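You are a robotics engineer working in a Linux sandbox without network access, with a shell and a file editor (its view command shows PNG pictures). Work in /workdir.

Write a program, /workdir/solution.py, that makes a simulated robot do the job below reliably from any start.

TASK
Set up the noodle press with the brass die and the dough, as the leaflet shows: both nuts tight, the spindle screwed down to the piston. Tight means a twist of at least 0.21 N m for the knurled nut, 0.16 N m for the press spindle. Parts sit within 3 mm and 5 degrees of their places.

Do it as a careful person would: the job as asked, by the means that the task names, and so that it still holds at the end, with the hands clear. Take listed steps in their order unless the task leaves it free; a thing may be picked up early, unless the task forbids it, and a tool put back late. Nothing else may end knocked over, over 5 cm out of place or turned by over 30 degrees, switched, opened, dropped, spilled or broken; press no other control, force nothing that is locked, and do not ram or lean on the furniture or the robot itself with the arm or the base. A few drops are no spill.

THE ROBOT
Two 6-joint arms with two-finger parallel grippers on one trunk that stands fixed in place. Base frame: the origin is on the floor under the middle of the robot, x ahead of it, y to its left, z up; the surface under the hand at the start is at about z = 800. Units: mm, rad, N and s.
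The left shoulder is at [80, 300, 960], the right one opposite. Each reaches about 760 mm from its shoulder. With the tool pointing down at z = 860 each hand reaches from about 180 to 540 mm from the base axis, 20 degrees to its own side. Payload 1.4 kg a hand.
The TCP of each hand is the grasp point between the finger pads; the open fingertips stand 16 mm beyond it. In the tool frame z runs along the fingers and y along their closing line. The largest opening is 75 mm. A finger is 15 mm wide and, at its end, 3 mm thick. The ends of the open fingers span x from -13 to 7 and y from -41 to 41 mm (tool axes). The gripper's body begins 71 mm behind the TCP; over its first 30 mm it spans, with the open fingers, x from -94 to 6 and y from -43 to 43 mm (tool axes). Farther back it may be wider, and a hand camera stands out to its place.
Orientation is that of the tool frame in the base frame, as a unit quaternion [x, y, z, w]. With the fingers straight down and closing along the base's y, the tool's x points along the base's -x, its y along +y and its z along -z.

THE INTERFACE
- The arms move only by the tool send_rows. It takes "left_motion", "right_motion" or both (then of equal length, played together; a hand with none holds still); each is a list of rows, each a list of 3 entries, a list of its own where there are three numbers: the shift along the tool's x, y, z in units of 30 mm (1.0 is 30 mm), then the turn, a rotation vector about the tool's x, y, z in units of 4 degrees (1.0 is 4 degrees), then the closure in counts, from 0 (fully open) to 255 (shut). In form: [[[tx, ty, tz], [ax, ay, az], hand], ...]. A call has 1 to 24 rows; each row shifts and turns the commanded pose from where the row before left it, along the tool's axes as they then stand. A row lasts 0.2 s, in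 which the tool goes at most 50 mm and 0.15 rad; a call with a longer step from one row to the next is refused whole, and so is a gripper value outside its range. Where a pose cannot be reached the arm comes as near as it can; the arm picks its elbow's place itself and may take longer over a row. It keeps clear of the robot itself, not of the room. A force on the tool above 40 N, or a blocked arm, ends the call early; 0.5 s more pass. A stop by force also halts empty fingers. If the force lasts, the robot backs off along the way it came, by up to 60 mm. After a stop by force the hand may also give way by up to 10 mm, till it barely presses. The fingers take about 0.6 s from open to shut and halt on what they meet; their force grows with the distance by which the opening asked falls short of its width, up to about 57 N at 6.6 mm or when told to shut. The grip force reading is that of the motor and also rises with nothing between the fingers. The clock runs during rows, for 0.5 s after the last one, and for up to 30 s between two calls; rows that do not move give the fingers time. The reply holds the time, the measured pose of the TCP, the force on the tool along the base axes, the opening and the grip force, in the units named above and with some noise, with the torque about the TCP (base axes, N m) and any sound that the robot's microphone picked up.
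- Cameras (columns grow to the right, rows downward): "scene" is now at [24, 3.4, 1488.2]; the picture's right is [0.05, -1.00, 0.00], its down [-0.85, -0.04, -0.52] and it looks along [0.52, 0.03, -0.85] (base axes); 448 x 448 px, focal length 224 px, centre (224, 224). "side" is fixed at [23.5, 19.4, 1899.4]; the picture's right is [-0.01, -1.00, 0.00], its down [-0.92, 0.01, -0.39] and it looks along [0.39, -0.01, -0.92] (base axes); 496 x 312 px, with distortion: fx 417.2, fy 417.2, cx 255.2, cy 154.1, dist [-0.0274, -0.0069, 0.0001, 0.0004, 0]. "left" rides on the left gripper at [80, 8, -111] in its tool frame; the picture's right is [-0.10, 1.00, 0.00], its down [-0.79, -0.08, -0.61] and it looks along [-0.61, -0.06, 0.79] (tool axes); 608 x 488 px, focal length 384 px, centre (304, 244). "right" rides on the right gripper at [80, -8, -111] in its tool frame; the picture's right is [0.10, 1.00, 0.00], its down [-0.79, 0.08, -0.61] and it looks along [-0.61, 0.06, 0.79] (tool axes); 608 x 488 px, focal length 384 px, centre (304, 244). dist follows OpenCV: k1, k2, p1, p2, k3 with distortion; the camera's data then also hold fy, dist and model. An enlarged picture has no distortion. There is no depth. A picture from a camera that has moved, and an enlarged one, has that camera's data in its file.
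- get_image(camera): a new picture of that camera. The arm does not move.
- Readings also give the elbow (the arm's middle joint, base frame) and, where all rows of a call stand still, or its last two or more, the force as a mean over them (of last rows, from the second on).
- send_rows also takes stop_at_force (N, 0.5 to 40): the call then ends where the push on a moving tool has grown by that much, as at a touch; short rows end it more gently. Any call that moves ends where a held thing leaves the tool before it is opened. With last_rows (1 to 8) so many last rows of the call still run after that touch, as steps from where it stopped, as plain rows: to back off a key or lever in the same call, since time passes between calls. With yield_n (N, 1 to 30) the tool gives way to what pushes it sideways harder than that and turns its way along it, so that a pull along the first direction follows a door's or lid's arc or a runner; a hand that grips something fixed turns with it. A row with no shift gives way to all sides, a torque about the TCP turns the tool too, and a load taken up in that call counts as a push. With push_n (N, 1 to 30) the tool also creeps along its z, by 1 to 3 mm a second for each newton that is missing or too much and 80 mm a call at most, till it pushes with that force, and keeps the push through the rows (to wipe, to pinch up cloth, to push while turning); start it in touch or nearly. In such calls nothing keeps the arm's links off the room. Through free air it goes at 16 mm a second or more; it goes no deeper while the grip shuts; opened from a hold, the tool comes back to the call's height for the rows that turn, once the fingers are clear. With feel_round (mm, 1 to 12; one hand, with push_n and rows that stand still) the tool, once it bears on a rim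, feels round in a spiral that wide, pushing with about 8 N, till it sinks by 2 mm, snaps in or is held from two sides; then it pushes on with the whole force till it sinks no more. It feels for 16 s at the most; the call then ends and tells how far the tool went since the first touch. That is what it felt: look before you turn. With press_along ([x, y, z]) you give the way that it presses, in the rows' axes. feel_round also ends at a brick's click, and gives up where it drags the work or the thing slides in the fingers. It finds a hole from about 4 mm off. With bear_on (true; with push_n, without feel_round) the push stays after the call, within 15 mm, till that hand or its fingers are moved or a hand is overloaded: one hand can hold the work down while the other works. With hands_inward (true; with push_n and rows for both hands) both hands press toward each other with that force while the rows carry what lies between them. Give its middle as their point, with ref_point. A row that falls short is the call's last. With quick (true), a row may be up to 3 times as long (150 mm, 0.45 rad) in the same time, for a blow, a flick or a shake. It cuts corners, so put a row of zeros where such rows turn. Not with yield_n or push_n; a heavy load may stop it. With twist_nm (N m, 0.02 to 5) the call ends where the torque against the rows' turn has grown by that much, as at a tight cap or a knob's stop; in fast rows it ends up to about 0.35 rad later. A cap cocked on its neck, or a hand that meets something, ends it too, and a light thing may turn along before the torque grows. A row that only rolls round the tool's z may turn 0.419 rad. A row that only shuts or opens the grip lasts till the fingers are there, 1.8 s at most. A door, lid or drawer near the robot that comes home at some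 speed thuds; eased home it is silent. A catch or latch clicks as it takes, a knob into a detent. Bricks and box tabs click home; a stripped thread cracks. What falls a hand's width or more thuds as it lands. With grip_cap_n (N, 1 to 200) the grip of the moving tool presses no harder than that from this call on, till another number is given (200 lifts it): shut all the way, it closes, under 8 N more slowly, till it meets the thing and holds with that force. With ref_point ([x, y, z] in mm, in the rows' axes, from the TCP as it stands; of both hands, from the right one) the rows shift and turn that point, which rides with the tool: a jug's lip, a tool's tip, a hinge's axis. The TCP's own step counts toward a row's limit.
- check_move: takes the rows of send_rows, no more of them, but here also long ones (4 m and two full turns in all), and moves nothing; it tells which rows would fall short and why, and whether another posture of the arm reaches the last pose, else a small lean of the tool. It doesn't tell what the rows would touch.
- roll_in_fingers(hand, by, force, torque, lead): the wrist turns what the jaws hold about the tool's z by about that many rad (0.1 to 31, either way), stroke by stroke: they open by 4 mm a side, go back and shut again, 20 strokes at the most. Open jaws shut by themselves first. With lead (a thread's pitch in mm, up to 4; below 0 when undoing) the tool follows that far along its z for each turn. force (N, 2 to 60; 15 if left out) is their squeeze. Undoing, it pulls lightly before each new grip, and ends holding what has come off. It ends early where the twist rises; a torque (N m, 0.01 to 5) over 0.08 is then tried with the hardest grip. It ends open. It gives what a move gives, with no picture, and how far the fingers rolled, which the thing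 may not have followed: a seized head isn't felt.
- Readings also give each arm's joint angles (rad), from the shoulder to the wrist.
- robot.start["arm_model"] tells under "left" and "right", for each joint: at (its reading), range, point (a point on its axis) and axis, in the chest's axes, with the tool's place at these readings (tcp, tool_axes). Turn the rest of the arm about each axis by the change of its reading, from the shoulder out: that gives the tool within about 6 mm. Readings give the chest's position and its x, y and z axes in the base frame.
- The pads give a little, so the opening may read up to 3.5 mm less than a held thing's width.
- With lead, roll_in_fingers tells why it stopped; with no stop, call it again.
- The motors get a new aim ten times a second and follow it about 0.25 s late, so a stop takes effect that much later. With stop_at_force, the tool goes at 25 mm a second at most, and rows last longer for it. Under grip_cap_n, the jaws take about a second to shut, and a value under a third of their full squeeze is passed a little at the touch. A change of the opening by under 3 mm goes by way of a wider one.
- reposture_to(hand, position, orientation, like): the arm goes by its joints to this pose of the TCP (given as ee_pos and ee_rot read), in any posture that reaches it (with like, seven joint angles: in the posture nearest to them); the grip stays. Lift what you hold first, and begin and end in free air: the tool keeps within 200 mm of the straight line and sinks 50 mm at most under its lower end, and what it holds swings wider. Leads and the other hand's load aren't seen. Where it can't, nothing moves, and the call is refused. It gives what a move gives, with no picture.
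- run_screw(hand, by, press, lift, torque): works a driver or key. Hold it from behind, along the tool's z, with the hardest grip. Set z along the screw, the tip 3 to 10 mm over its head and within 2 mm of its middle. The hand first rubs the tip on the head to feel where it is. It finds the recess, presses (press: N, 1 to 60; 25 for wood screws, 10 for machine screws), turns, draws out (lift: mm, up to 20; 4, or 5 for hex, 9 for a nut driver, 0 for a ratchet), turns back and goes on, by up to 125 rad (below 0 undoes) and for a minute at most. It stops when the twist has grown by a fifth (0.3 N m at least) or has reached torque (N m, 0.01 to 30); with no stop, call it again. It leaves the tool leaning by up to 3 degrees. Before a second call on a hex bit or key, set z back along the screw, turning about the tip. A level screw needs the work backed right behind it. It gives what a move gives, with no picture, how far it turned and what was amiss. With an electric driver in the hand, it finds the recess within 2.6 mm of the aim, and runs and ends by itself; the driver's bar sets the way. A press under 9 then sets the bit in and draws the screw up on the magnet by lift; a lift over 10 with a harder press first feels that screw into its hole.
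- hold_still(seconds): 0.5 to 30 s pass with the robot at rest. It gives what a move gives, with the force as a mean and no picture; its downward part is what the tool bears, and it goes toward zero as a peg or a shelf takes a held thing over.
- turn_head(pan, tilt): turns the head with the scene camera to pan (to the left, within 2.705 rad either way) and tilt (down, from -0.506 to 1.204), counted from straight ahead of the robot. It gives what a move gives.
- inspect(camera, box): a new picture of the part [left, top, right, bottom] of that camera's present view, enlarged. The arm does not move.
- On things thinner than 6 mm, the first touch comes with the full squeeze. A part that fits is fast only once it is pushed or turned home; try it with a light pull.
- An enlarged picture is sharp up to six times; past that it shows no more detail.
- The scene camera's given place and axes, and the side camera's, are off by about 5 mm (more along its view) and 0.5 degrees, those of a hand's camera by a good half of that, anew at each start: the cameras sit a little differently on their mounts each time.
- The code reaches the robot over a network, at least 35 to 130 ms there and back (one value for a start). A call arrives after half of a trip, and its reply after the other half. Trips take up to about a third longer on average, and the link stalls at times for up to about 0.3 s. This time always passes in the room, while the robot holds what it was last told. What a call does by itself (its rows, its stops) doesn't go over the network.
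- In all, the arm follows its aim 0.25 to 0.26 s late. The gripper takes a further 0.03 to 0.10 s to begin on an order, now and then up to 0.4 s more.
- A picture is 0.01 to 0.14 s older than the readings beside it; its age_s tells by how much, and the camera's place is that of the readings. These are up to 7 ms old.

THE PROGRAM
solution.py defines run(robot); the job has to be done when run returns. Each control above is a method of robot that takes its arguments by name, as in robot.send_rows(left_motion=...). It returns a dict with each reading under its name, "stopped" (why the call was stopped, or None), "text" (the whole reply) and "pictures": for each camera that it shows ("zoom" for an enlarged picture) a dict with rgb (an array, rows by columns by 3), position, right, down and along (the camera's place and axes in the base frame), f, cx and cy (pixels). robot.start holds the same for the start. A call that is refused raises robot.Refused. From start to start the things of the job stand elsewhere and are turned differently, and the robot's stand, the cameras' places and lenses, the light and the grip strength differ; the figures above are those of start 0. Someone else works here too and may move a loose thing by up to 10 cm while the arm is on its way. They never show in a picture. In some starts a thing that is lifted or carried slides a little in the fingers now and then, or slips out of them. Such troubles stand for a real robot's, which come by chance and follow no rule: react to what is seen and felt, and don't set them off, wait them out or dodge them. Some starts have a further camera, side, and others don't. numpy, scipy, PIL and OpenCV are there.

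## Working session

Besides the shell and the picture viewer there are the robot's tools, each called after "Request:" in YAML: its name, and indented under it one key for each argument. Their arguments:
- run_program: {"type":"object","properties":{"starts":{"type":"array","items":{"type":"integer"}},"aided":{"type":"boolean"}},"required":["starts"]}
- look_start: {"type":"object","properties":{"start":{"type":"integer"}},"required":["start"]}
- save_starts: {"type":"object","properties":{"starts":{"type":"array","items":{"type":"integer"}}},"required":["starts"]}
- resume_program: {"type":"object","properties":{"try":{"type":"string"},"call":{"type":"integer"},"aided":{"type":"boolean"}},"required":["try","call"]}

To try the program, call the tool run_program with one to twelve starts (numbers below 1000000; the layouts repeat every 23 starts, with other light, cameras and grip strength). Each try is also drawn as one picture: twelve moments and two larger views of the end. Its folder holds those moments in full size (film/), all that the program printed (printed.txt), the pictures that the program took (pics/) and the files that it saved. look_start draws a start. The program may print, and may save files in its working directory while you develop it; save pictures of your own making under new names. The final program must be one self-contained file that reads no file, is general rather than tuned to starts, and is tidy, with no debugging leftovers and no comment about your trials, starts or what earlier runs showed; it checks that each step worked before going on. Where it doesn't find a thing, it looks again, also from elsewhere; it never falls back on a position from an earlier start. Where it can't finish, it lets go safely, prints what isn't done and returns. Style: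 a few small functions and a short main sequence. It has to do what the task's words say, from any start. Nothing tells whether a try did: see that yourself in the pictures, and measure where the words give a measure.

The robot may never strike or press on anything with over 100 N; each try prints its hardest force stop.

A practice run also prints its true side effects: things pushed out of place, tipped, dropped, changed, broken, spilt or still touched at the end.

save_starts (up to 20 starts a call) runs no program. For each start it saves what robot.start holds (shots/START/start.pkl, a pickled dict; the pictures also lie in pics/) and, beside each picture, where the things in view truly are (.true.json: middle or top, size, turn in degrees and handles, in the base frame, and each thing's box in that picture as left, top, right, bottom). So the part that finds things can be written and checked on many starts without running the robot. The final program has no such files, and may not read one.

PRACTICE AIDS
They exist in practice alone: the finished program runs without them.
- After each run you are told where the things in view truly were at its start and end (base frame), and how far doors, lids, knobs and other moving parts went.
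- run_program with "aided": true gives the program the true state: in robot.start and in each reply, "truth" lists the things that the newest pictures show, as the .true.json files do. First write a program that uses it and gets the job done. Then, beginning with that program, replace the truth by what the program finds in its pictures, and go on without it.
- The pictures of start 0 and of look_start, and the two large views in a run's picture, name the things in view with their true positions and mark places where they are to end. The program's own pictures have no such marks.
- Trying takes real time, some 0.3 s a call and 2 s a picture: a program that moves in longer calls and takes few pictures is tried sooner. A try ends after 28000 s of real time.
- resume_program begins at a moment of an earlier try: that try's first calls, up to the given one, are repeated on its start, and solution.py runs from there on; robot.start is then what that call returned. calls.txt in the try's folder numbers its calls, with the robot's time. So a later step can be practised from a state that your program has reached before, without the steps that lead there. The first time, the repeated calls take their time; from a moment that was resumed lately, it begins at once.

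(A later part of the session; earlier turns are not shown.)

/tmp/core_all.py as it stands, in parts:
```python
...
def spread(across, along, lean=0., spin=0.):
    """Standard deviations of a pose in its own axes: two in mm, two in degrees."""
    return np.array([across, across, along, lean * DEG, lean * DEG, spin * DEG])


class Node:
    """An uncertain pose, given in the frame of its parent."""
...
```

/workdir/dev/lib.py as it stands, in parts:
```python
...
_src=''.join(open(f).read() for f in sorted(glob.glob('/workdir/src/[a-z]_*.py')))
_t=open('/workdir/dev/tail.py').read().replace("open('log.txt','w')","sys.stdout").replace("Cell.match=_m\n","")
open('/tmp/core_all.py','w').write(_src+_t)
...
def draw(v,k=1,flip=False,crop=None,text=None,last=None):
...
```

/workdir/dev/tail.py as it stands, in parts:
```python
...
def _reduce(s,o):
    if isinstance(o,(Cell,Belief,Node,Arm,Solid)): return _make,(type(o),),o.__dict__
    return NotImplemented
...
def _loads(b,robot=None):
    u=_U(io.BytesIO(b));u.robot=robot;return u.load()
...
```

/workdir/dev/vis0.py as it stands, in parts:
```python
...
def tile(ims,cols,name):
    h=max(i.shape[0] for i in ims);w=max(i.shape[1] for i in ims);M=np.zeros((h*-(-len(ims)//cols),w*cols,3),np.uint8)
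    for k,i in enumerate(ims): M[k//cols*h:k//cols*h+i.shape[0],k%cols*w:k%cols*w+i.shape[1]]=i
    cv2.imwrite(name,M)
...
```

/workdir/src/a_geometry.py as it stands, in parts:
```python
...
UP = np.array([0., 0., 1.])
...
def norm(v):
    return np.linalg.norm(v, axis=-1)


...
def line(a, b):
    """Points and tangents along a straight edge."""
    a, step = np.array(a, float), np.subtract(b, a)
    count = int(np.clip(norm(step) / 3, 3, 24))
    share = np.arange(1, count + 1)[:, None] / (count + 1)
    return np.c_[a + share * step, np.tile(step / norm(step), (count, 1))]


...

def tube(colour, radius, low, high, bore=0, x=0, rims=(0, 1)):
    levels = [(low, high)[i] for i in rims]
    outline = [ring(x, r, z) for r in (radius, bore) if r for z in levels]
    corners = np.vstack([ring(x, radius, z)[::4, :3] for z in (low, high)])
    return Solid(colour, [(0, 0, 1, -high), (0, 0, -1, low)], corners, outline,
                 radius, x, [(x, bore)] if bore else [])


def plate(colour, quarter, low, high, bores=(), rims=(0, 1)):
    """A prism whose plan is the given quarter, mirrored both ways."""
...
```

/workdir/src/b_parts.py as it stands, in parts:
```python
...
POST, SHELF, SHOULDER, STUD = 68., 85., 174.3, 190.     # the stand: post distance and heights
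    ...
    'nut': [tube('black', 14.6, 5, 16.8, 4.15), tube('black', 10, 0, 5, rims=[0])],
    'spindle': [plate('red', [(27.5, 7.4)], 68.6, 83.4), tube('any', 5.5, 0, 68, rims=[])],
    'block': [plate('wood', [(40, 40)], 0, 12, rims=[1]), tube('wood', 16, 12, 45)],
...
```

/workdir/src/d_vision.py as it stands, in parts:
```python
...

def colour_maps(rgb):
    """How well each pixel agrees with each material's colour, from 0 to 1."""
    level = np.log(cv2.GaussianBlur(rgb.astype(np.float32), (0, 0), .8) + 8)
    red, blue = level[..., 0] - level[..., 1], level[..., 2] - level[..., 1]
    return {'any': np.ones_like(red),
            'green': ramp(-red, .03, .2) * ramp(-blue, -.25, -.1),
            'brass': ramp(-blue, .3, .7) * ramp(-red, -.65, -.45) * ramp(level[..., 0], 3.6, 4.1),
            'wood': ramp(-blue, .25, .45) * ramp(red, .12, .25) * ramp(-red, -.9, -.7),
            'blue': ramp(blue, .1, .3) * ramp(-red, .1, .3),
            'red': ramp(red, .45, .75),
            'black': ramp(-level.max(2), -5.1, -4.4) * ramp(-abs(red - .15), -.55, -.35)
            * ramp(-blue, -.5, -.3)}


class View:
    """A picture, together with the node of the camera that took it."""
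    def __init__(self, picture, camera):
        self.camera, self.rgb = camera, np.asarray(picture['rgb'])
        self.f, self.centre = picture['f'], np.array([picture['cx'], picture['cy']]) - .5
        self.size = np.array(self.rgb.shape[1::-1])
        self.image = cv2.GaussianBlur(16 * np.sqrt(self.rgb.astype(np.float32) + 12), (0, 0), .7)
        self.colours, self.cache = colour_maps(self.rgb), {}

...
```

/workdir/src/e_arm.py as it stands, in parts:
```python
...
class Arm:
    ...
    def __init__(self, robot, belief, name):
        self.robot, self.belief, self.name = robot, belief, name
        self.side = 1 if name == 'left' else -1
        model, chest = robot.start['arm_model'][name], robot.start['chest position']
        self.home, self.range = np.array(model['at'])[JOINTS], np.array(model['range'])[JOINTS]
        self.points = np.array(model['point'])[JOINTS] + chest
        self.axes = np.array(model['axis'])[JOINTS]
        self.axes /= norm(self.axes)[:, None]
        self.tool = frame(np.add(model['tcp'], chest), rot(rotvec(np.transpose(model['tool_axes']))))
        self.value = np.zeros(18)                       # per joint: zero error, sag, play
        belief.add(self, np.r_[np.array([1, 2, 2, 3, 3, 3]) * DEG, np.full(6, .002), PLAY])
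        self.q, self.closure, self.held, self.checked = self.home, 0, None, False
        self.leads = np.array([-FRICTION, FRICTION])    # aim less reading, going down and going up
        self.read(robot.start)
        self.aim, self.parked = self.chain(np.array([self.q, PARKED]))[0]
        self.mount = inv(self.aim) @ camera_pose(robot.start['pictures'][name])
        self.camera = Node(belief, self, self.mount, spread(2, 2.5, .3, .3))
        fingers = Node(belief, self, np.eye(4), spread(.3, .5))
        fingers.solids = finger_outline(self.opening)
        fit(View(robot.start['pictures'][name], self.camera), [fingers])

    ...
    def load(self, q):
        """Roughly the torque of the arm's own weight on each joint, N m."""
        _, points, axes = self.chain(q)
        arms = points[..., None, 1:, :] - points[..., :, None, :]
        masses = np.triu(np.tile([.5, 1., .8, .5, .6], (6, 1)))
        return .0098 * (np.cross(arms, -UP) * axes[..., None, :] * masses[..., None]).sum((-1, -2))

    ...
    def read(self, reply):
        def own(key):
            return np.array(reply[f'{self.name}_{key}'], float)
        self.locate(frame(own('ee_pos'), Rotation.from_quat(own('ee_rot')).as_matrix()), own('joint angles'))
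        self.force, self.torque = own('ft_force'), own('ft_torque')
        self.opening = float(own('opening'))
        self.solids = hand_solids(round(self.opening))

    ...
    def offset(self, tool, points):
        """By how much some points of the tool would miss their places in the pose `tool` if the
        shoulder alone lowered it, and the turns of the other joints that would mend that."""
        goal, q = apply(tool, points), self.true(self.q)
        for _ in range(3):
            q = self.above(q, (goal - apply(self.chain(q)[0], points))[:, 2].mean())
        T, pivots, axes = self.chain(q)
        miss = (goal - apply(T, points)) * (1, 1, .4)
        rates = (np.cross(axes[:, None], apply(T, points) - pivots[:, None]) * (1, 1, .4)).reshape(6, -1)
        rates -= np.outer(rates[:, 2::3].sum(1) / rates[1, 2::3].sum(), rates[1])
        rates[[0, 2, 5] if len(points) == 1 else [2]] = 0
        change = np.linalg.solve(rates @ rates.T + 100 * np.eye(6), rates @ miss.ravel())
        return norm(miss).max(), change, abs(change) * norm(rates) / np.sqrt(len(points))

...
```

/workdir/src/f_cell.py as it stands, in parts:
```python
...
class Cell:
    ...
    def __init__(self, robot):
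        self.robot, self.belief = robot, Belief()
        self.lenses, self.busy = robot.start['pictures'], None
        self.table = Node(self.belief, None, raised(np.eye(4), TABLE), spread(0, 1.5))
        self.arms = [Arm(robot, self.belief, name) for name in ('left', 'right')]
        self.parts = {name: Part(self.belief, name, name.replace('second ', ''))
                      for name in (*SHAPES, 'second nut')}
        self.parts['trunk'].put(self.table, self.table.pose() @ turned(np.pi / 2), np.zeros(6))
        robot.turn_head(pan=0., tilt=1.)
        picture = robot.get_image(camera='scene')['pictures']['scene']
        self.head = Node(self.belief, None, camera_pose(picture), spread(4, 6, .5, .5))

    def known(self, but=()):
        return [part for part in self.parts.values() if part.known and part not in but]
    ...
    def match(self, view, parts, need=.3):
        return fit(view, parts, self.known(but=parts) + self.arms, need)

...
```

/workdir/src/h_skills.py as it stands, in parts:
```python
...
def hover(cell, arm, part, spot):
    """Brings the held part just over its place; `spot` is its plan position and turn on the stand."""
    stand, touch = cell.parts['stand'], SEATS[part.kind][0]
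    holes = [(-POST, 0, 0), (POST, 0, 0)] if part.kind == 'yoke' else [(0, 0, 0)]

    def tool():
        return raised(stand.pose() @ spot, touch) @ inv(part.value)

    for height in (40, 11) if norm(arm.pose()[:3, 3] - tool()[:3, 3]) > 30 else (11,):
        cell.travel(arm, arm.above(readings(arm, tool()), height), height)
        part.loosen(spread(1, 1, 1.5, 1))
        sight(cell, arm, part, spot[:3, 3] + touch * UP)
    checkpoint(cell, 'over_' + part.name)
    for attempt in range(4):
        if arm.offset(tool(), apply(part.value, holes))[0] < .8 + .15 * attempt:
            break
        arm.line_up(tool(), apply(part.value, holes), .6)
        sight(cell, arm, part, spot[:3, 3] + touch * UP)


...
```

View /workdir/v/a.png

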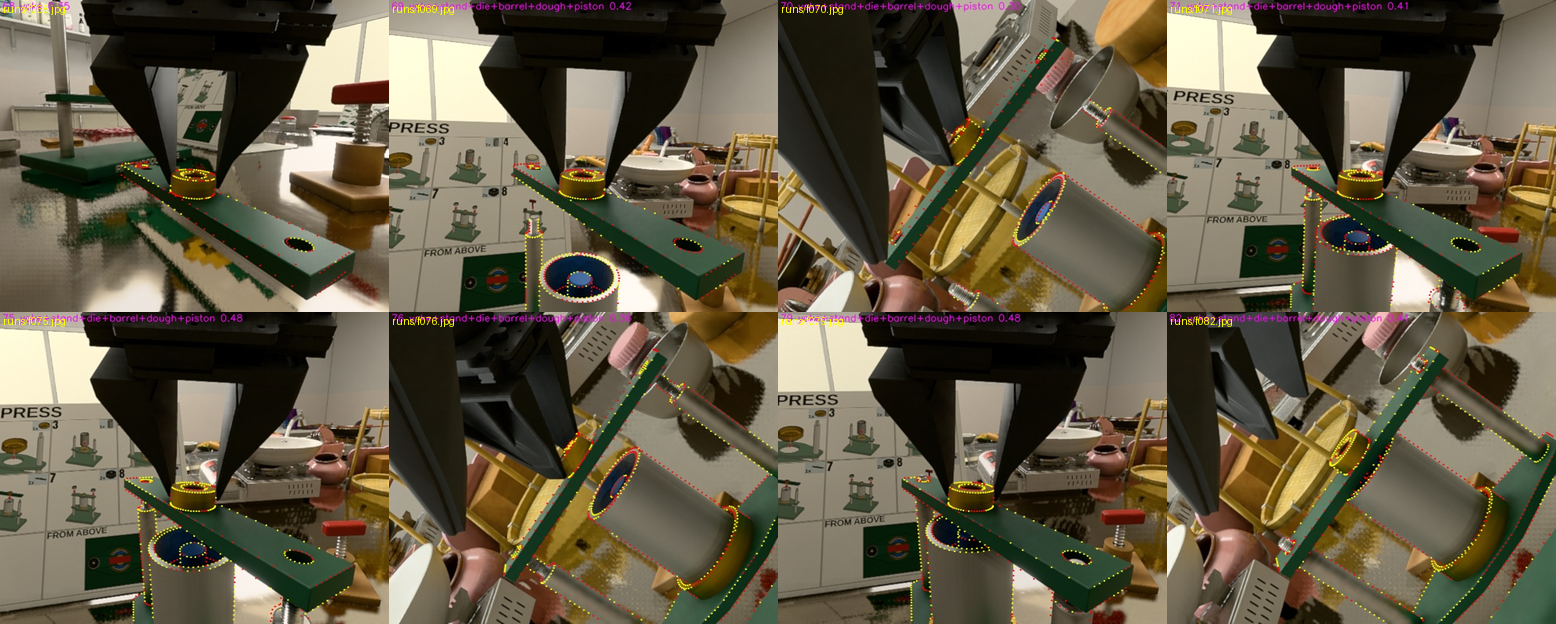

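```bash
cd /workdir && python3 - <<'EOF'
def sub(f,a,b,n=1):
    s=open(f).read(); assert a in s,(f,a); open(f,'w').write(s.replace(a,b,n))
# rounded box
sub('src/a_geometry.py',"""def tube(colour""",'''class Bar(Solid):
    """A box with rounded edges; only its silhouette shows."""

    def __init__(self, colour, half, height, rounding):
        core = np.subtract(half, rounding)
        self.middle, self.rounding = height * UP, rounding
        outline = plate(colour, [core[:2]], height - core[2], height + core[2]).outline
        outline += [line(self.middle + core * (x, y, -1), self.middle + core * (x, y, 1))
                    for x in (-1, 1) for y in (-1, 1)]
        body = plate(colour, [core[:2] + rounding / 2], *height + np.array([-1, 1]) * (core[2] + rounding / 2))
        super().__init__(colour, body.planes, body.corners, outline)

    def edges(self, eye):
        found = []
        for edge in self.outline:
            outward = np.sign(edge[0, :3] - self.middle) * (1 - abs(edge[0, 3:]))
            normal = np.cross(edge[0, 3:], edge[0, :3] - eye)
            normal *= np.sign(normal @ outward) / norm(normal)
            if (normal * outward > -1e-6).all():
                found.append(edge + np.r_[self.rounding * normal, 0, 0, 0])
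        return found


def tube(colour''')
sub('src/b_parts.py',"plate('red', [(27.5, 7.4)], 68.6, 83.4)","Bar('red', (28, 8, 8), 76, 2.5)")
sub('dev/tail.py',"(Cell,Belief,Node,Arm,Solid)","(Cell,Belief,Node,Arm,Solid)")
# white balance
sub('src/d_vision.py','''def colour_maps(rgb):
    """How well each pixel agrees with each material's colour, from 0 to 1."""
    level = np.log(cv2.GaussianBlur(rgb.astype(np.float32), (0, 0), .8) + 8)
''','''def colour_cast(rgb):
    """The tint of a wide picture, as the log gain of each channel: most bright things here are grey."""
    level = np.log(np.reshape(rgb, (-1, 3))[::5] + 8.)
    bright = level[(level.mean(1) > np.median(level)) & (level.max(1) < 5.5)]
    return np.median(bright - bright[:, 1:2], 0).astype(np.float32)


def colour_maps(rgb, cast):
    """How well each pixel agrees with each material's colour, from 0 to 1."""
    level = np.log(cv2.GaussianBlur(rgb.astype(np.float32), (0, 0), .8) * np.exp(-cast) + 8)
''')
sub('src/d_vision.py',"colour_maps(self.rgb), {}","colour_maps(self.rgb, camera.cast), {}")
sub('src/e_arm.py',"""        fingers = Node(""","""        self.camera.cast = colour_cast(robot.start['pictures'][name]['rgb'])
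        fingers = Node(""")
sub('src/f_cell.py',"""spread(4, 6, .5, .5))
""","""spread(4, 6, .5, .5))
        self.head.cast = colour_cast(picture['rgb'])
""")
sub('src/f_cell.py',"""['pictures'][name]
        else:""","""['pictures'][name]
            camera.cast = .7 * camera.cast + .3 * colour_cast(picture['rgb'])
        else:""")
sub('src/e_arm.py',"rates[[0, 2, 5] if len(points) == 1 else [2]] = 0","rates[[0, 2, 5]] *= len(points) > 1")
sub('src/h_skills.py',"[(-POST, 0, 0), (POST, 0, 0)] if","[(-POST, 0, 0), (POST, 0, 0), (0, 16, 0)] if")
EOF
cat > dev/c8.py <<'EOF'
from lib import *
for s in range(20):
    st=pickle.load(open(f'../shots/{s}/start.pkl','rb'));print(s,*[colour_cast(st['pictures'][c]['rgb'])[[0,2]] for c in('scene','left','right')],end=' | ' if s%2==0 else '\n')
for run in ('018_start18','018_start7','018_start12'):
    C={}
    for f in sorted(glob.glob(f'/workdir/runs/{run}/s*.pkl')):
        d=pickle.load(open(f,'rb'))
        if d['pic']['f']<400: C.setdefault(d['cam'],[]).append(colour_cast(d['pic']['rgb'])[[0,2]])
    print(run,*[(c,np.mean(v,0),np.std(v,0)) for c,v in C.items()])
ims=[]
for k in (22,23,24,25):
    d=pickle.load(open(f'/workdir/runs/018_start18/s{k:03d}.pkl','rb'));cell=_loads(d['state']);cam=cell.arms[1].camera;cam.cast=colour_cast(d['pic']['rgb'])
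    v=View(d['pic'],cam);q=cell.match(v,[cell.parts['spindle']],0);print(q);ims.append(draw(v,2,flip=True,crop=(180,0,450,200)))
tile(ims,2,'/workdir/v/a.png')
EOF
cd dev && python3 c8.py | sed 's/array//g;s/, dtype=float32//g'
```

```text
0 [ 0.05 -0.11] [ 0.09 -0.12] [ 0.05 -0.09] | 1 [ 0.09 -0.17] [ 0.01 -0.11] [ 0.01 -0.12]
2 [ 0.08 -0.18] [ 0.07 -0.15] [ 0.06 -0.15] | 3 [ 0.04 -0.14] [ 0.06 -0.14] [ 0.06 -0.15]
4 [ 0.14 -0.16] [ 0.08 -0.11] [ 0.12 -0.12] | 5 [ 0.07 -0.09] [ 0.06 -0.12] [ 0.07 -0.13]
6 [ 0.08 -0.08] [ 0.11 -0.08] [ 0.06 -0.08] | 7 [ 0.09 -0.13] [ 0.05 -0.17] [ 0.09 -0.18]
8 [ 0.09 -0.15] [ 0.06 -0.15] [ 0.08 -0.14] | 9 [ 0.09 -0.14] [ 0.1  -0.19] [ 0.12 -0.21]
10 [ 0.06 -0.1 ] [ 0.08 -0.14] [ 0.04 -0.14] | 11 [ 0.04 -0.14] [ 0.08 -0.13] [ 0.07 -0.11]
12 [ 0.04 -0.07] [ 0.05 -0.1 ] [ 0.04 -0.09] | 13 [ 0.08 -0.12] [ 0.05 -0.1 ] [ 0.06 -0.07]
14 [ 0.07 -0.14] [ 0.07 -0.11] [ 0.07 -0.11] | 15 [ 0.06 -0.11] [ 0.09 -0.14] [ 0.09 -0.16]
16 [ 0.03 -0.09] [ 0.04 -0.13] [ 0.06 -0.13] | 17 [ 0.09 -0.14] [ 0.09 -0.13] [ 0.06 -0.12]
18 [ 0.13 -0.15] [ 0.09 -0.15] [-0.33  0.08] | 19 [ 0.07 -0.13] [ 0.06 -0.11] [ 0.07 -0.12]
018_start18 ('right', ([-0.36,  0.1 ]), ([0.01, 0.02])) ('left', ([ 0.09, -0.15]), ([0.01, 0.01]))
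018_start7 ('right', ([ 0.06, -0.14]), ([0.01, 0.01])) ('left', ([ 0.03, -0.12]), ([0.01, 0.01]))
018_start12 ('right', ([ 0.02, -0.06]), ([0., 0.])) ('left', ([ 0.03, -0.07]), ([0.01, 0.01]))
0.36073545114536315
0.1970437986689812
0.4052241358071086
0.23084564844991376
```

View /workdir/v/a.png

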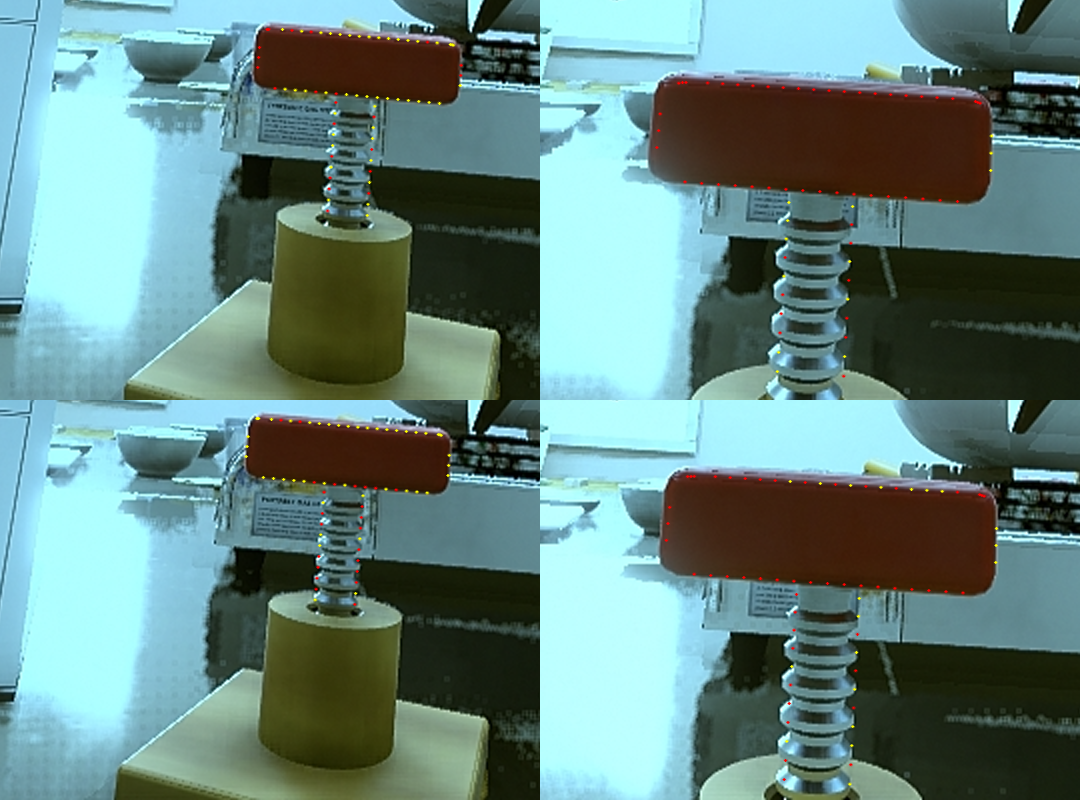

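```bash
cd /workdir; ls; wc -l src/*.py dev/*.py; cat src/a_geometry.py src/b_parts.py
```

```text
build.py
dev
kin.py
lg.sh
mont.py
pics
runs
shots
solution.py
src
start0
v
   187 src/a_geometry.py
    82 src/b_parts.py
    83 src/c_belief.py
   194 src/d_vision.py
   254 src/e_arm.py
   156 src/f_cell.py
    56 src/g_plan.py
   141 src/h_skills.py
    39 dev/base0.py
    19 dev/c1.py
    23 dev/c2.py
    30 dev/c3.py
    24 dev/c4.py
    12 dev/c5.py
     7 dev/c6.py
     3 dev/c7.py
    14 dev/c8.py
    22 dev/e1.py
    26 dev/e2.py
    36 dev/e3.py
    30 dev/e4.py
    11 dev/j1.py
    10 dev/j2.py
    24 dev/kin0.py
    45 dev/lib.py
    29 dev/m1.py
    22 dev/m2.py
     5 dev/m3.py
    61 dev/m4.py
    19 dev/m5.py
    20 dev/p1.py
    44 dev/sim.py
     7 dev/t1.py
    12 dev/t2.py
    36 dev/t3.py
    16 dev/t4.py
    17 dev/t5.py
   101 dev/tail.py
   129 dev/vis0.py
  2046 total
"""Sets up the noodle press: die, barrel, dough, piston, yoke, both nuts, spindle.

Every part has a small solid model. Its edges are matched in the pictures, and one Kalman
filter holds the poses of the parts together with the errors of the arms and the cameras.
The top of the press is too high for an upright tool, so the hands lean and turn the nuts
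and the spindle in strokes about the thread's own axis.  Units: mm, rad, N.
"""
import cv2
import numpy as np
from scipy.linalg import block_diag
from scipy.spatial import ConvexHull
from scipy.spatial.transform import Rotation

DEG = np.pi / 180
UP = np.array([0., 0., 1.])
TABLE = 800.
ORIGIN = np.array([400., 0., 900.])     # twists are taken about this point


class Failed(Exception):
    """A step that could not be done."""


# ---------------------------------------------------------------- frames

def norm(v):
    return np.linalg.norm(v, axis=-1)


def rot(vector):
    return Rotation.from_rotvec(vector).as_matrix()


def rotvec(R):
    return Rotation.from_matrix(R).as_rotvec()


def frame(position=(0, 0, 0), R=np.eye(3)):
    T = np.eye(4)
    T[:3, :3], T[:3, 3] = R, position
    return T


def inv(T):
    return np.linalg.inv(T)


def apply(T, points):
    return np.asarray(points, float) @ np.swapaxes(T[..., :3, :3], -1, -2) + \
        (T[:3, 3] if T.ndim == 2 else T[:, None, :3, 3])


def turned(angle):
    return frame(R=rot(angle * UP))


def raised(T, height):
    return frame(height * UP) @ T


def heading(T):
    return np.arctan2(T[1, 0], T[0, 0])


def tilt(T):
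    return np.arccos(np.clip(T[2, 2], -1, 1))


def between(A, B, share):
    turn = rotvec(B[:3, :3] @ A[:3, :3].T)
    return frame(A[:3, 3] + share * (B[:3, 3] - A[:3, 3]), rot(share * turn) @ A[:3, :3])


# ---------------------------------------------------------------- solids

def ring(x, radius, z):
    """Points and tangents along a level circle."""
    t = np.linspace(0, 2 * np.pi, 56 if radius > 10 else 20, endpoint=False)
    return np.c_[x + radius * np.cos(t), radius * np.sin(t), z + 0 * t,
                 -np.sin(t), np.cos(t), 0 * t]


def line(a, b):
    """Points and tangents along a straight edge."""
    a, step = np.array(a, float), np.subtract(b, a)
    count = int(np.clip(norm(step) / 3, 3, 24))
    share = np.arange(1, count + 1)[:, None] / (count + 1)
    return np.c_[a + share * step, np.tile(step / norm(step), (count, 1))]


def cylinder_span(x, radius, start, way):
    """Where rays enter and leave an endless upright cylinder."""
    p, d = start[:, :2] - (x, 0), way[:, :2]
    a, b = (d * d).sum(1) + 1e-12, (p * d).sum(1)
    half = np.sqrt(np.maximum(b * b - a * ((p * p).sum(1) - radius ** 2), 0))
    return (-b - half) / a, (-b + half) / a


class Solid:
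    """A convex body within planes and, if it has a radius, a cylinder; it may have bores."""

    def __init__(self, colour, planes, corners, outline, radius=0, x=0, bores=()):
        self.colour, self.planes, self.corners = colour, np.array(planes, float), corners
        self.outline, self.radius, self.x, self.bores = outline, radius, x, bores

    def edges(self, eye):
        if not self.radius:
            return self.outline
        dx, dy = eye[0] - self.x, eye[1]
        side = np.arccos(min(1, self.radius / np.hypot(dx, dy)))
        low, high = self.corners[:, 2].min(), self.corners[:, 2].max()
        feet = [(self.x + self.radius * np.cos(t), self.radius * np.sin(t))
                for t in np.arctan2(dy, dx) + np.array([side, -side])]
        return self.outline + [line((*p, low), (*p, high)) for p in feet if high - low > 3]

    def blocks(self, start, way):
        rate = way @ self.planes[:, :3].T + 1e-12
        t = -(start @ self.planes[:, :3].T + self.planes[:, 3] + .05) / rate
        enter = np.where(rate < 0, t, 0).max(1).clip(0)
        leave = np.where(rate > 0, t, 1e4).min(1)
        if self.radius:
            first, last = cylinder_span(self.x, self.radius - .05, start, way)
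            enter, leave = np.maximum(enter, first), np.minimum(leave, last)
        hit = leave - enter > .3
        for x, radius in self.bores:
            first, last = cylinder_span(x, radius + .05, start, way)
            hit &= (first > enter + .2) | (last < leave - .2)
        return hit

    def distance(self, points):
        depth = points @ self.planes[:, :3].T + self.planes[:, 3]
        if self.radius:
            side = norm(points[..., :2] - (self.x, 0)) - self.radius
            depth = np.stack([depth.max(-1), side], -1)
        else:
            low, high = self.corners.min(0), self.corners.max(0)
            boxed = norm(np.maximum(np.maximum(low - points, points - high), 0))
            return np.where(boxed > 0, np.maximum(boxed, depth.max(-1)), depth.max(-1))
        return norm(depth.clip(0)) + depth.max(-1).clip(max=0)


class Bar(Solid):
    """A box with rounded edges; only its silhouette shows."""

    def __init__(self, colour, half, height, rounding):
        core = np.subtract(half, rounding)
        self.middle, self.rounding = height * UP, rounding
        outline = plate(colour, [core[:2]], height - core[2], height + core[2]).outline
        outline += [line(self.middle + core * (x, y, -1), self.middle + core * (x, y, 1))
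                    for x in (-1, 1) for y in (-1, 1)]
        body = plate(colour, [core[:2] + rounding / 2], *height + np.array([-1, 1]) * (core[2] + rounding / 2))
        super().__init__(colour, body.planes, body.corners, outline)

    def edges(self, eye):
        found = []
        for edge in self.outline:
            outward = np.sign(edge[0, :3] - self.middle) * (1 - abs(edge[0, 3:]))
            normal = np.cross(edge[0, 3:], edge[0, :3] - eye)
            normal *= np.sign(normal @ outward) / norm(normal)
            if (normal * outward > -1e-6).all():
                found.append(edge + np.r_[self.rounding * normal, 0, 0, 0])
        return found


def tube(colour, radius, low, high, bore=0, x=0, rims=(0, 1)):
    levels = [(low, high)[i] for i in rims]
    outline = [ring(x, r, z) for r in (radius, bore) if r for z in levels]
    corners = np.vstack([ring(x, radius, z)[::4, :3] for z in (low, high)])
    return Solid(colour, [(0, 0, 1, -high), (0, 0, -1, low)], corners, outline,
                 radius, x, [(x, bore)] if bore else [])


def plate(colour, quarter, low, high, bores=(), rims=(0, 1)):
    """A prism whose plan is the given quarter, mirrored both ways."""
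    q = np.array(quarter, float)
    plan = np.r_[q, q[::-1] * (-1, 1), -q, q[::-1] * (1, -1)]
    levels = [(low, high)[i] for i in rims]
    outline = [ring(x, r, z) for x, r in bores for z in levels]
    for a, b in zip(plan, np.roll(plan, -1, 0)):
        outline += [line((*a, z), (*b, z)) for z in levels]
    return hull(colour, [(*p, z) for p in plan for z in (low, high)], outline, bores)


def hull(colour, corners, outline=(), bores=()):
    planes = np.unique(ConvexHull(corners).equations.round(6), axis=0)
    return Solid(colour, planes, np.array(corners, float), list(outline), bores=bores)


# ---------------------------------------------------------------- the parts

POST, SHELF, SHOULDER, STUD = 68., 85., 174.3, 190.     # the stand: post distance and heights


def cup(colour):
    return [tube(colour, 30, 6, 21, 27.7, rims=[1]), tube(colour, 30, 6, 9, rims=[0]),
            tube(colour, 23.5, 1.5, 6, rims=[]), tube(colour, 22.2, 0, 1.5, rims=[0])]


SHAPES = {
    'stand': [plate('green', [(89.3, 64.3)], 0, 15.8, rims=[1]),
              plate('green', [(80.8, 13.6), (20, 35.9)], SHELF - 7.5, SHELF, [(0, 24)])]
    + [solid for x in (-POST, POST) for solid in (
        tube('any', 6.95, 16, SHELF - 7.5, x=x, rims=[0]),
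        tube('any', 6.95, SHELF, SHOULDER, x=x),
        tube('any', 3.8, SHOULDER, STUD, x=x, rims=[]))],
    'die': cup('brass'),
    'spare die': cup('any'),
    'barrel': [tube('any', 26, 0, 85, 22.9)],
    'dough': [tube('any', 21, 3, 45), tube('any', 18, 0, 48)],
    'piston': [tube('blue', 22, 2, 14), tube('blue', 8, 14, 33.5), tube('blue', 20, 0, 2, rims=[])],
    'yoke': [plate('green', [(80.9, 13.9)], 0, 7.9, [(-POST, 4.8), (POST, 4.8)]),
             tube('brass', 13, 7.9, 18, 7.5)],
    'nut': [tube('black', 14.6, 5, 16.8, 4.15), tube('black', 10, 0, 5, rims=[0])],
    'spindle': [Bar('red', (28, 8, 8), 76, 2.5), tube('any', 5.5, 0, 68, rims=[])],
    'block': [plate('wood', [(40, 40)], 0, 12, rims=[1]), tube('wood', 16, 12, 45)],
    'board': [plate('wood', [(35, 35)], 0, 8, rims=[1])],
    'trunk': [plate('black', [(385, 172)], -100, 48)]
    + [hull('black', [(side * 300 + x, y, z) for x in (-60, 60) for y in (0, -135) for z in (0, 210)])
       for side in (-1, 1)],
}

# How to hold a part: the fingertips' height on it, its width there, the squeeze.
GRIPS = {'die': (8.5, 60, 35), 'barrel': (62, 52, 45), 'dough': (33, 42, 15), 'piston': (20, 16, 30),
         'yoke': (7.5, 26, 55), 'nut': (4, 29.5, 30), 'spindle': (67, 56, 30)}

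# Where a part goes, as heights on the stand: of its foot at first touch, at release and at rest.
FLOOR = SHELF + 3
SEATS = {'die': (SHELF, SHELF - 6, SHELF - 6), 'barrel': (SHELF + 15, FLOOR, FLOOR),
         'dough': (FLOOR + 85, FLOOR + 55, FLOOR), 'piston': (FLOOR + 85, FLOOR + 66, FLOOR + 48),
         'yoke': (STUD, SHOULDER, SHOULDER), 'nut': (STUD, STUD - 2, SHOULDER + 8),
         'spindle': (SHOULDER + 18, SHOULDER + 16, FLOOR + 82)}

TIP = np.array([6.5, 0, 15.5])      # the fingers' lowest corner when the tool leans

# A finger in sections: tool z, near and far tool x, thickness.
FINGER = [(15.5, 6.5, -3, 3), (-8, 7, -23, 9), (-46, 8, -48, 26), (-70, 8, -92, 26)]


def hand_solids(opening):
    solids = [hull('black', [(x, y, z) for x in (8, -94) for y in (-62, 62) for z in (-62, -100)]),
              tube('black', 38, -250, -100, x=-42, rims=[])]
    for side in (-1, 1):
        for pair in zip(FINGER, FINGER[1:]):
            solids.append(hull('black', [(x, side * (opening / 2 + y), z)
                                         for z, near, far, thick in pair
                                         for x in (near + .7, far - .7) for y in (-.7, thick + .7)]))
    return solids


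def finger_outline(opening):
    """The fingers' edges as the hand's own camera sees them."""
    inner = [(-8.3, 0, 13.1), (-25.2, 0, -10.4), (-46.2, 0, -42.4)]
    outer = [(6.3, 2.6, 13.1), (6.3, 7.1, -12.2), (6.3, 15.7, -32.4)]
    edges = [line(*(np.add(pair, (0, opening / 2, 0)) * (1, side, 1)))
             for side in (-1, 1) for run in (inner, outer) for pair in zip(run, run[1:])]
    return [hull('black', np.r_[np.eye(3), [(0, 0, 0)]] - 500 * UP, edges)]


def hand_balls(opening, side):
    """Balls (x, y, z, radius) that fill the hand, its camera and its wrist."""
    levels = np.array([14, 8, 1, -8, -18, -30, -44, -58])
    near, far, thick = (np.interp(-levels, -np.array(FINGER)[:, 0], column)
                        for column in np.array(FINGER).T[1:])
    balls = [np.c_[x, way * (opening + thick) / 2, levels, thick / 2]
             for way in (-1, 1) for x in (near - thick / 2, far + thick / 2)]
    balls += [[(x, y, -84, 23)] for x in (-74, -12) for y in (-42, 0, 42)]
    return np.vstack(balls + [[(80, 8 * side, -114, 28), (45, 0, -120, 16), (-42, 0, -135, 45),
                               (55, 0, -72, 12), (32, 0, -40, 8)]])
```

```bash
cd /workdir; cat src/c_belief.py src/d_vision.py
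```

```text
# ---------------------------------------------------------------- what is known, and how well

class Belief:
    """One Gaussian over the values of all blocks (poses and arm errors)."""

    def __init__(self):
        self.blocks, self.cov = [], np.zeros((0, 0))

    def add(self, block, sigma):
        block.slots = np.arange(len(sigma)) + len(self.cov)
        self.blocks.append(block)
        self.cov = block_diag(self.cov, np.diag(np.square(sigma)))

    def loosen(self, slots, sigma, keep=1.):
        self.cov[slots] *= np.reshape(keep, (-1, 1))
        self.cov[:, slots] *= keep
        self.cov[slots, slots] += np.square(sigma)

    def root(self):
        scale = np.sqrt(np.diag(self.cov)) + 1e-12
        values, vectors = np.linalg.eigh(self.cov / np.outer(scale, scale))
        return scale[:, None] * (vectors * np.sqrt(values.clip(0)))[:, values > 1e-10]

    def values(self):
        return [block.value for block in self.blocks]

    def set(self, values, change=None):
        for block, value in zip(self.blocks, values):
            block.value = value if change is None else block.changed(value, change[block.slots])


def spread(across, along, lean=0., spin=0.):
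    """Standard deviations of a pose in its own axes: two in mm, two in degrees."""
    return np.array([across, across, along, lean * DEG, lean * DEG, spin * DEG])


class Node:
    """An uncertain pose, given in the frame of its parent."""

    def __init__(self, belief, parent, value, sigma):
        self.belief, self.parent, self.value = belief, parent, value
        belief.add(self, sigma)

    @staticmethod
    def changed(value, change):
        return value @ frame(change[:3], rot(change[3:]))

    def pose(self):
        return self.parent.pose() @ self.value if self.parent else self.value

    def jacobian(self):
        J = self.parent.jacobian() if self.parent else np.zeros((6, len(self.belief.cov)))
        T = self.pose()
        R = T[:3, :3]
        J[:, self.slots] = np.block([[R, np.cross(R.T, ORIGIN - T[:3, 3]).T], [0 * R, R]])
        return J

    def put(self, parent, pose, sigma):
        """Starts afresh from this pose in the base frame."""
        self.parent, self.value = parent, inv(parent.pose()) @ pose
        self.belief.loosen(self.slots, sigma, keep=0.)

    def loosen(self, sigma):
        self.belief.loosen(self.slots, sigma)


class Part(Node):
    def __init__(self, belief, name, kind):
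        super().__init__(belief, None, np.eye(4), np.zeros(6))
        self.name, self.kind = name, kind

    @property
    def solids(self):
        return SHAPES[self.kind]

    @property
    def known(self):
        return self.parent is not None

    def corners(self):
        return np.vstack([solid.corners for solid in self.solids])


# ---------------------------------------------------------------- pictures

def ramp(x, low, high):
    return np.clip((x - low) / (high - low), 0, 1)


def colour_cast(rgb):
    """The tint of a wide picture, as the log gain of each channel: most bright things here are grey."""
    level = np.log(np.reshape(rgb, (-1, 3))[::5] + 8.)
    bright = level[(level.mean(1) > np.median(level)) & (level.max(1) < 5.5)]
    return np.median(bright - bright[:, 1:2], 0).astype(np.float32)


def colour_maps(rgb, cast):
    """How well each pixel agrees with each material's colour, from 0 to 1."""
    level = np.log(cv2.GaussianBlur(rgb.astype(np.float32), (0, 0), .8) * np.exp(-cast) + 8)
    red, blue = level[..., 0] - level[..., 1], level[..., 2] - level[..., 1]
    return {'any': np.ones_like(red),
            'green': ramp(-red, .03, .2) * ramp(-blue, -.25, -.1),
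            'brass': ramp(-blue, .3, .7) * ramp(-red, -.65, -.45) * ramp(level[..., 0], 3.6, 4.1),
            'wood': ramp(-blue, .25, .45) * ramp(red, .12, .25) * ramp(-red, -.9, -.7),
            'blue': ramp(blue, .1, .3) * ramp(-red, .1, .3),
            'red': ramp(red, .45, .75),
            'black': ramp(-level.max(2), -5.1, -4.4) * ramp(-abs(red - .15), -.55, -.35)
            * ramp(-blue, -.5, -.3)}


class View:
    """A picture, together with the node of the camera that took it."""

    def __init__(self, picture, camera):
        self.camera, self.rgb = camera, np.asarray(picture['rgb'])
        self.f, self.centre = picture['f'], np.array([picture['cx'], picture['cy']]) - .5
        self.size = np.array(self.rgb.shape[1::-1])
        self.image = cv2.GaussianBlur(16 * np.sqrt(self.rgb.astype(np.float32) + 12), (0, 0), .7)
        self.colours, self.cache = colour_maps(self.rgb, camera.cast), {}

    def project(self, points):
        seen = apply(inv(self.camera.pose()), points)
        return self.centre + self.f * seen[..., :2] / np.maximum(seen[..., 2:], 1)

    def contains(self, pixels, margin=4):
        return ((pixels > margin) & (pixels < self.size - 1 - margin)).all(-1)

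    def sample(self, image, pixels):
        grid = pixels.astype(np.float32)
        return cv2.remap(image, grid[..., 0], grid[..., 1], cv2.INTER_LINEAR,
                         borderMode=cv2.BORDER_REPLICATE)

    def edge_maps(self, colour, blur):
        """For eight directions, how near each pixel is to an edge beside that colour."""
        if 'edges' not in self.cache:
            gx, gy = (cv2.Sobel(self.image, cv2.CV_32F, *d) / 8 for d in ((1, 0), (0, 1)))
            xx, xy, yy = ((a * b).sum(2) for a, b in ((gx, gx), (gx, gy), (gy, gy)))
            slope = np.array([np.sqrt(abs(xx * c * c + 2 * xy * c * s + yy * s * s)) for c, s in
                              np.float32([(np.cos(a), np.sin(a)) for a in np.arange(8) * np.pi / 8])])
            slope = (slope - 1.5 * np.roll(slope, 4, 0) - .8).clip(0)
            self.cache['edges'] = slope / (slope + 6)
        if (colour, blur) not in self.cache:
            beside = .2 + .8 * cv2.dilate(self.colours[colour], np.ones((5, 5)))
            maps = np.array([cv2.GaussianBlur(m * beside, (0, 0), blur) for m in self.cache['edges']])
            maps[:, [0, -1]] = maps[:, :, [0, -1]] = 0
            self.cache[colour, blur] = np.minimum(maps * np.hypot(blur, 1.2), 1).astype(np.float16)
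        return self.cache[colour, blur]

    def support(self, edges, pixels, blur):
        """The mean edge response for each of many placings (pixels: placings, points, 2)."""
        u, v = np.moveaxis(np.clip(pixels + .5, 0, self.size - 1).astype(int), -1, 0)
        way = np.round(np.arctan2(edges.normal[:, 1], edges.normal[:, 0]) * 8 / np.pi).astype(int) % 8
        total = 0.
        for colour in set(edges.colour):
            own = edges.colour == colour
            total += self.edge_maps(colour, blur)[way[own], v[:, own], u[:, own]].sum(1, dtype=float)
        return total / len(way)

    def nearest_edges(self, edges, reach):
        """Searches across the model's edges: the offset to a real edge, and its strength."""
        steps = np.arange(-reach - 3, reach + 3.01, .5)
        across = edges.pixel[:, None] + steps[:, None] * edges.normal[:, None]
        along = edges.normal[:, None, ::-1] * (1, -1)
        profile = sum(self.sample(self.image, across + k * along) for k in (-1.2, 0, 1.2)) / 3
        slope = norm(profile[:, 5:-3] - profile[:, 3:-5])[:, 1:-1]
        beside = np.zeros(across.shape[:2])
        for colour in set(edges.colour):
            own = edges.colour == colour
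            beside[own] = self.sample(self.colours[colour], across[own])
        beside = .2 + .8 * np.maximum(beside[:, 1:-11], beside[:, 11:-1])
        left, middle, right, steps = slope[:, :-2], slope[:, 1:-1], slope[:, 2:], steps[6:-6]
        strength = ramp(middle, 2, 10) * beside * (middle > left) * (middle >= right)
        merit = strength * np.minimum(middle, 40) ** .5 * np.exp(-2 * (steps / reach) ** 2)
        best = np.arange(len(merit)), merit.argmax(1)
        bend = np.minimum(left[best] - 2 * middle[best] + right[best], -1e-6)
        return steps[best[1]] + np.clip((left[best] - right[best]) / bend / 4, -.3, .3), strength[best]


class Edges:
    """The points of some parts' edges that a view should show."""

    def __init__(self, view, parts, others=(), most=None):
        eye = view.camera.pose()[:3, 3]
        bodies = [(body.solids, body.pose()) for body in (*parts, *others)]
        rows, colour, owner = [], [], []
        for index, (solids, T) in enumerate(bodies[:len(parts)]):
            for solid in solids:
                for edge in solid.edges(apply(inv(T), eye)):
                    rows.append(np.c_[apply(T, edge[:, :3]), edge[:, 3:] @ T[:3, :3].T,
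                                      np.full(len(edge), len(rows))])
                    colour += [solid.colour] * len(edge)
                    owner += [index] * len(edge)
        rows = np.vstack(rows)
        shown = np.flatnonzero(view.contains(view.project(rows[:, :3])))
        for solids, T in bodies:
            start = apply(inv(T), rows[shown, :3])
            way = apply(inv(T), eye) - start
            length = norm(way)[:, None]
            free = np.ones(len(shown), bool)
            for solid in solids:
                if solid.distance(apply(inv(T), eye)) > 0:
                    free &= ~solid.blocks(start, way / length)
            shown = shown[free]
        if most:
            shown = shown[::len(shown) // most + 1]
        self.parts, self.point, self.group = parts, rows[shown, :3], rows[shown, 6].astype(int)
        self.colour, self.owner = np.array(colour)[shown], np.array(owner)[shown]
        self.pixel = view.project(self.point)
        tangent = view.project(self.point + .1 * rows[shown, 3:6]) - self.pixel
        self.stretch = 10 * norm(tangent)                       # pixels per mm along the edge
        self.normal = tangent[:, ::-1] * (-1, 1) / (norm(tangent)[:, None] + 1e-9)
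        self.scale = view.f / norm(self.point - eye)            # pixels per mm

    def jacobian(self, view):
        """How each pixel (points, 2) moves with the belief's state."""
        T = view.camera.pose()
        seen = apply(inv(T), self.point)
        rate = (T[:3, :2].T - (seen[:, :2] / seen[:, 2:])[..., None] * T[:3, 2]) \
            * (view.f / seen[:, 2])[:, None, None]
        twist = np.concatenate([rate, np.cross((self.point - ORIGIN)[:, None], rate)], 2)
        relative = np.array([part.jacobian() for part in self.parts]) - view.camera.jacobian()
        return twist @ relative[self.owner]


def anneal(view, edges, J):
    """A random search, coarse to fine, for the state that lays the edges on the picture's."""
    _, gain, basis = np.linalg.svd(J.reshape(-1, J.shape[2]), full_matrices=False)
    gain /= np.sqrt(len(J))
    basis, gain = basis[gain > .3], gain[gain > .3]
    if not len(gain):
        return np.zeros(J.shape[2])
    J = (J @ basis.T).reshape(-1, len(gain)).T.astype(np.float32)
    random = np.random.default_rng(0)
    blurs = [b for b in (8, 5, 3) if gain[0] > 2 * b] + [1.8, 1.]
    tries = 1.2 * random.normal(size=(6000 if gain[0] > 6 else 1500, len(gain)))
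    for blur in np.repeat(blurs, 2):
        pixels = edges.pixel + (tries @ J).reshape(len(tries), -1, 2)
        merit = 150 * view.support(edges, pixels, blur) - (tries ** 2).sum(1) / 2
        best = tries[np.argsort(-merit)[:50]]
        jitter = np.minimum(.6 * blur / gain, .6) * random.uniform(.2, 1.3, (1200, 1))
        tries = np.r_[best, np.repeat(best, 24, 0) + jitter * random.normal(size=jitter.shape)]
    return best[0] @ basis


def fit(view, parts, others=(), need=.3):
    """Corrects the belief by one picture. Returns the share of the edges that matched;
    under `need`, the belief stays as it was."""
    belief = view.camera.belief
    before, root = belief.values(), belief.root()
    edges = Edges(view, parts, others, most=160)
    if len(edges.point) < 16:
        return 0.
    state = anneal(view, edges, edges.jacobian(view) @ root)
    for reach in (4, 3, 2.5, 2, 2):
        belief.set(before, root @ state)
        edges = Edges(view, parts, others)
        if len(edges.point) < 16:
            belief.set(before)
            return 0.
        slack = np.hypot(.3, .15 * edges.scale)                 # the models' own error, pixels
        reach += round(2 * np.median(slack) - .8)
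        offset, strength = view.nearest_edges(edges, reach)
        match = strength / (1 + (offset / (.35 * reach)) ** 2) ** 2
        fellows = np.bincount(edges.group, match)[edges.group]
        weight = match / (.5 / np.minimum(edges.stretch, 1) + .5 * fellows * slack ** 2)
        J = (edges.normal[:, :, None] * edges.jacobian(view)).sum(1) @ root
        information = J.T @ (weight[:, None] * J) + np.eye(len(state))
        state = np.linalg.solve(information, J.T @ (weight * (offset + J @ state)))
    view.last = edges, match, state
    if match.mean() < need:
        belief.set(before)
    else:
        belief.set(before, root @ state)
        belief.cov = root @ np.linalg.solve(information, root.T)
    return match.mean()
```

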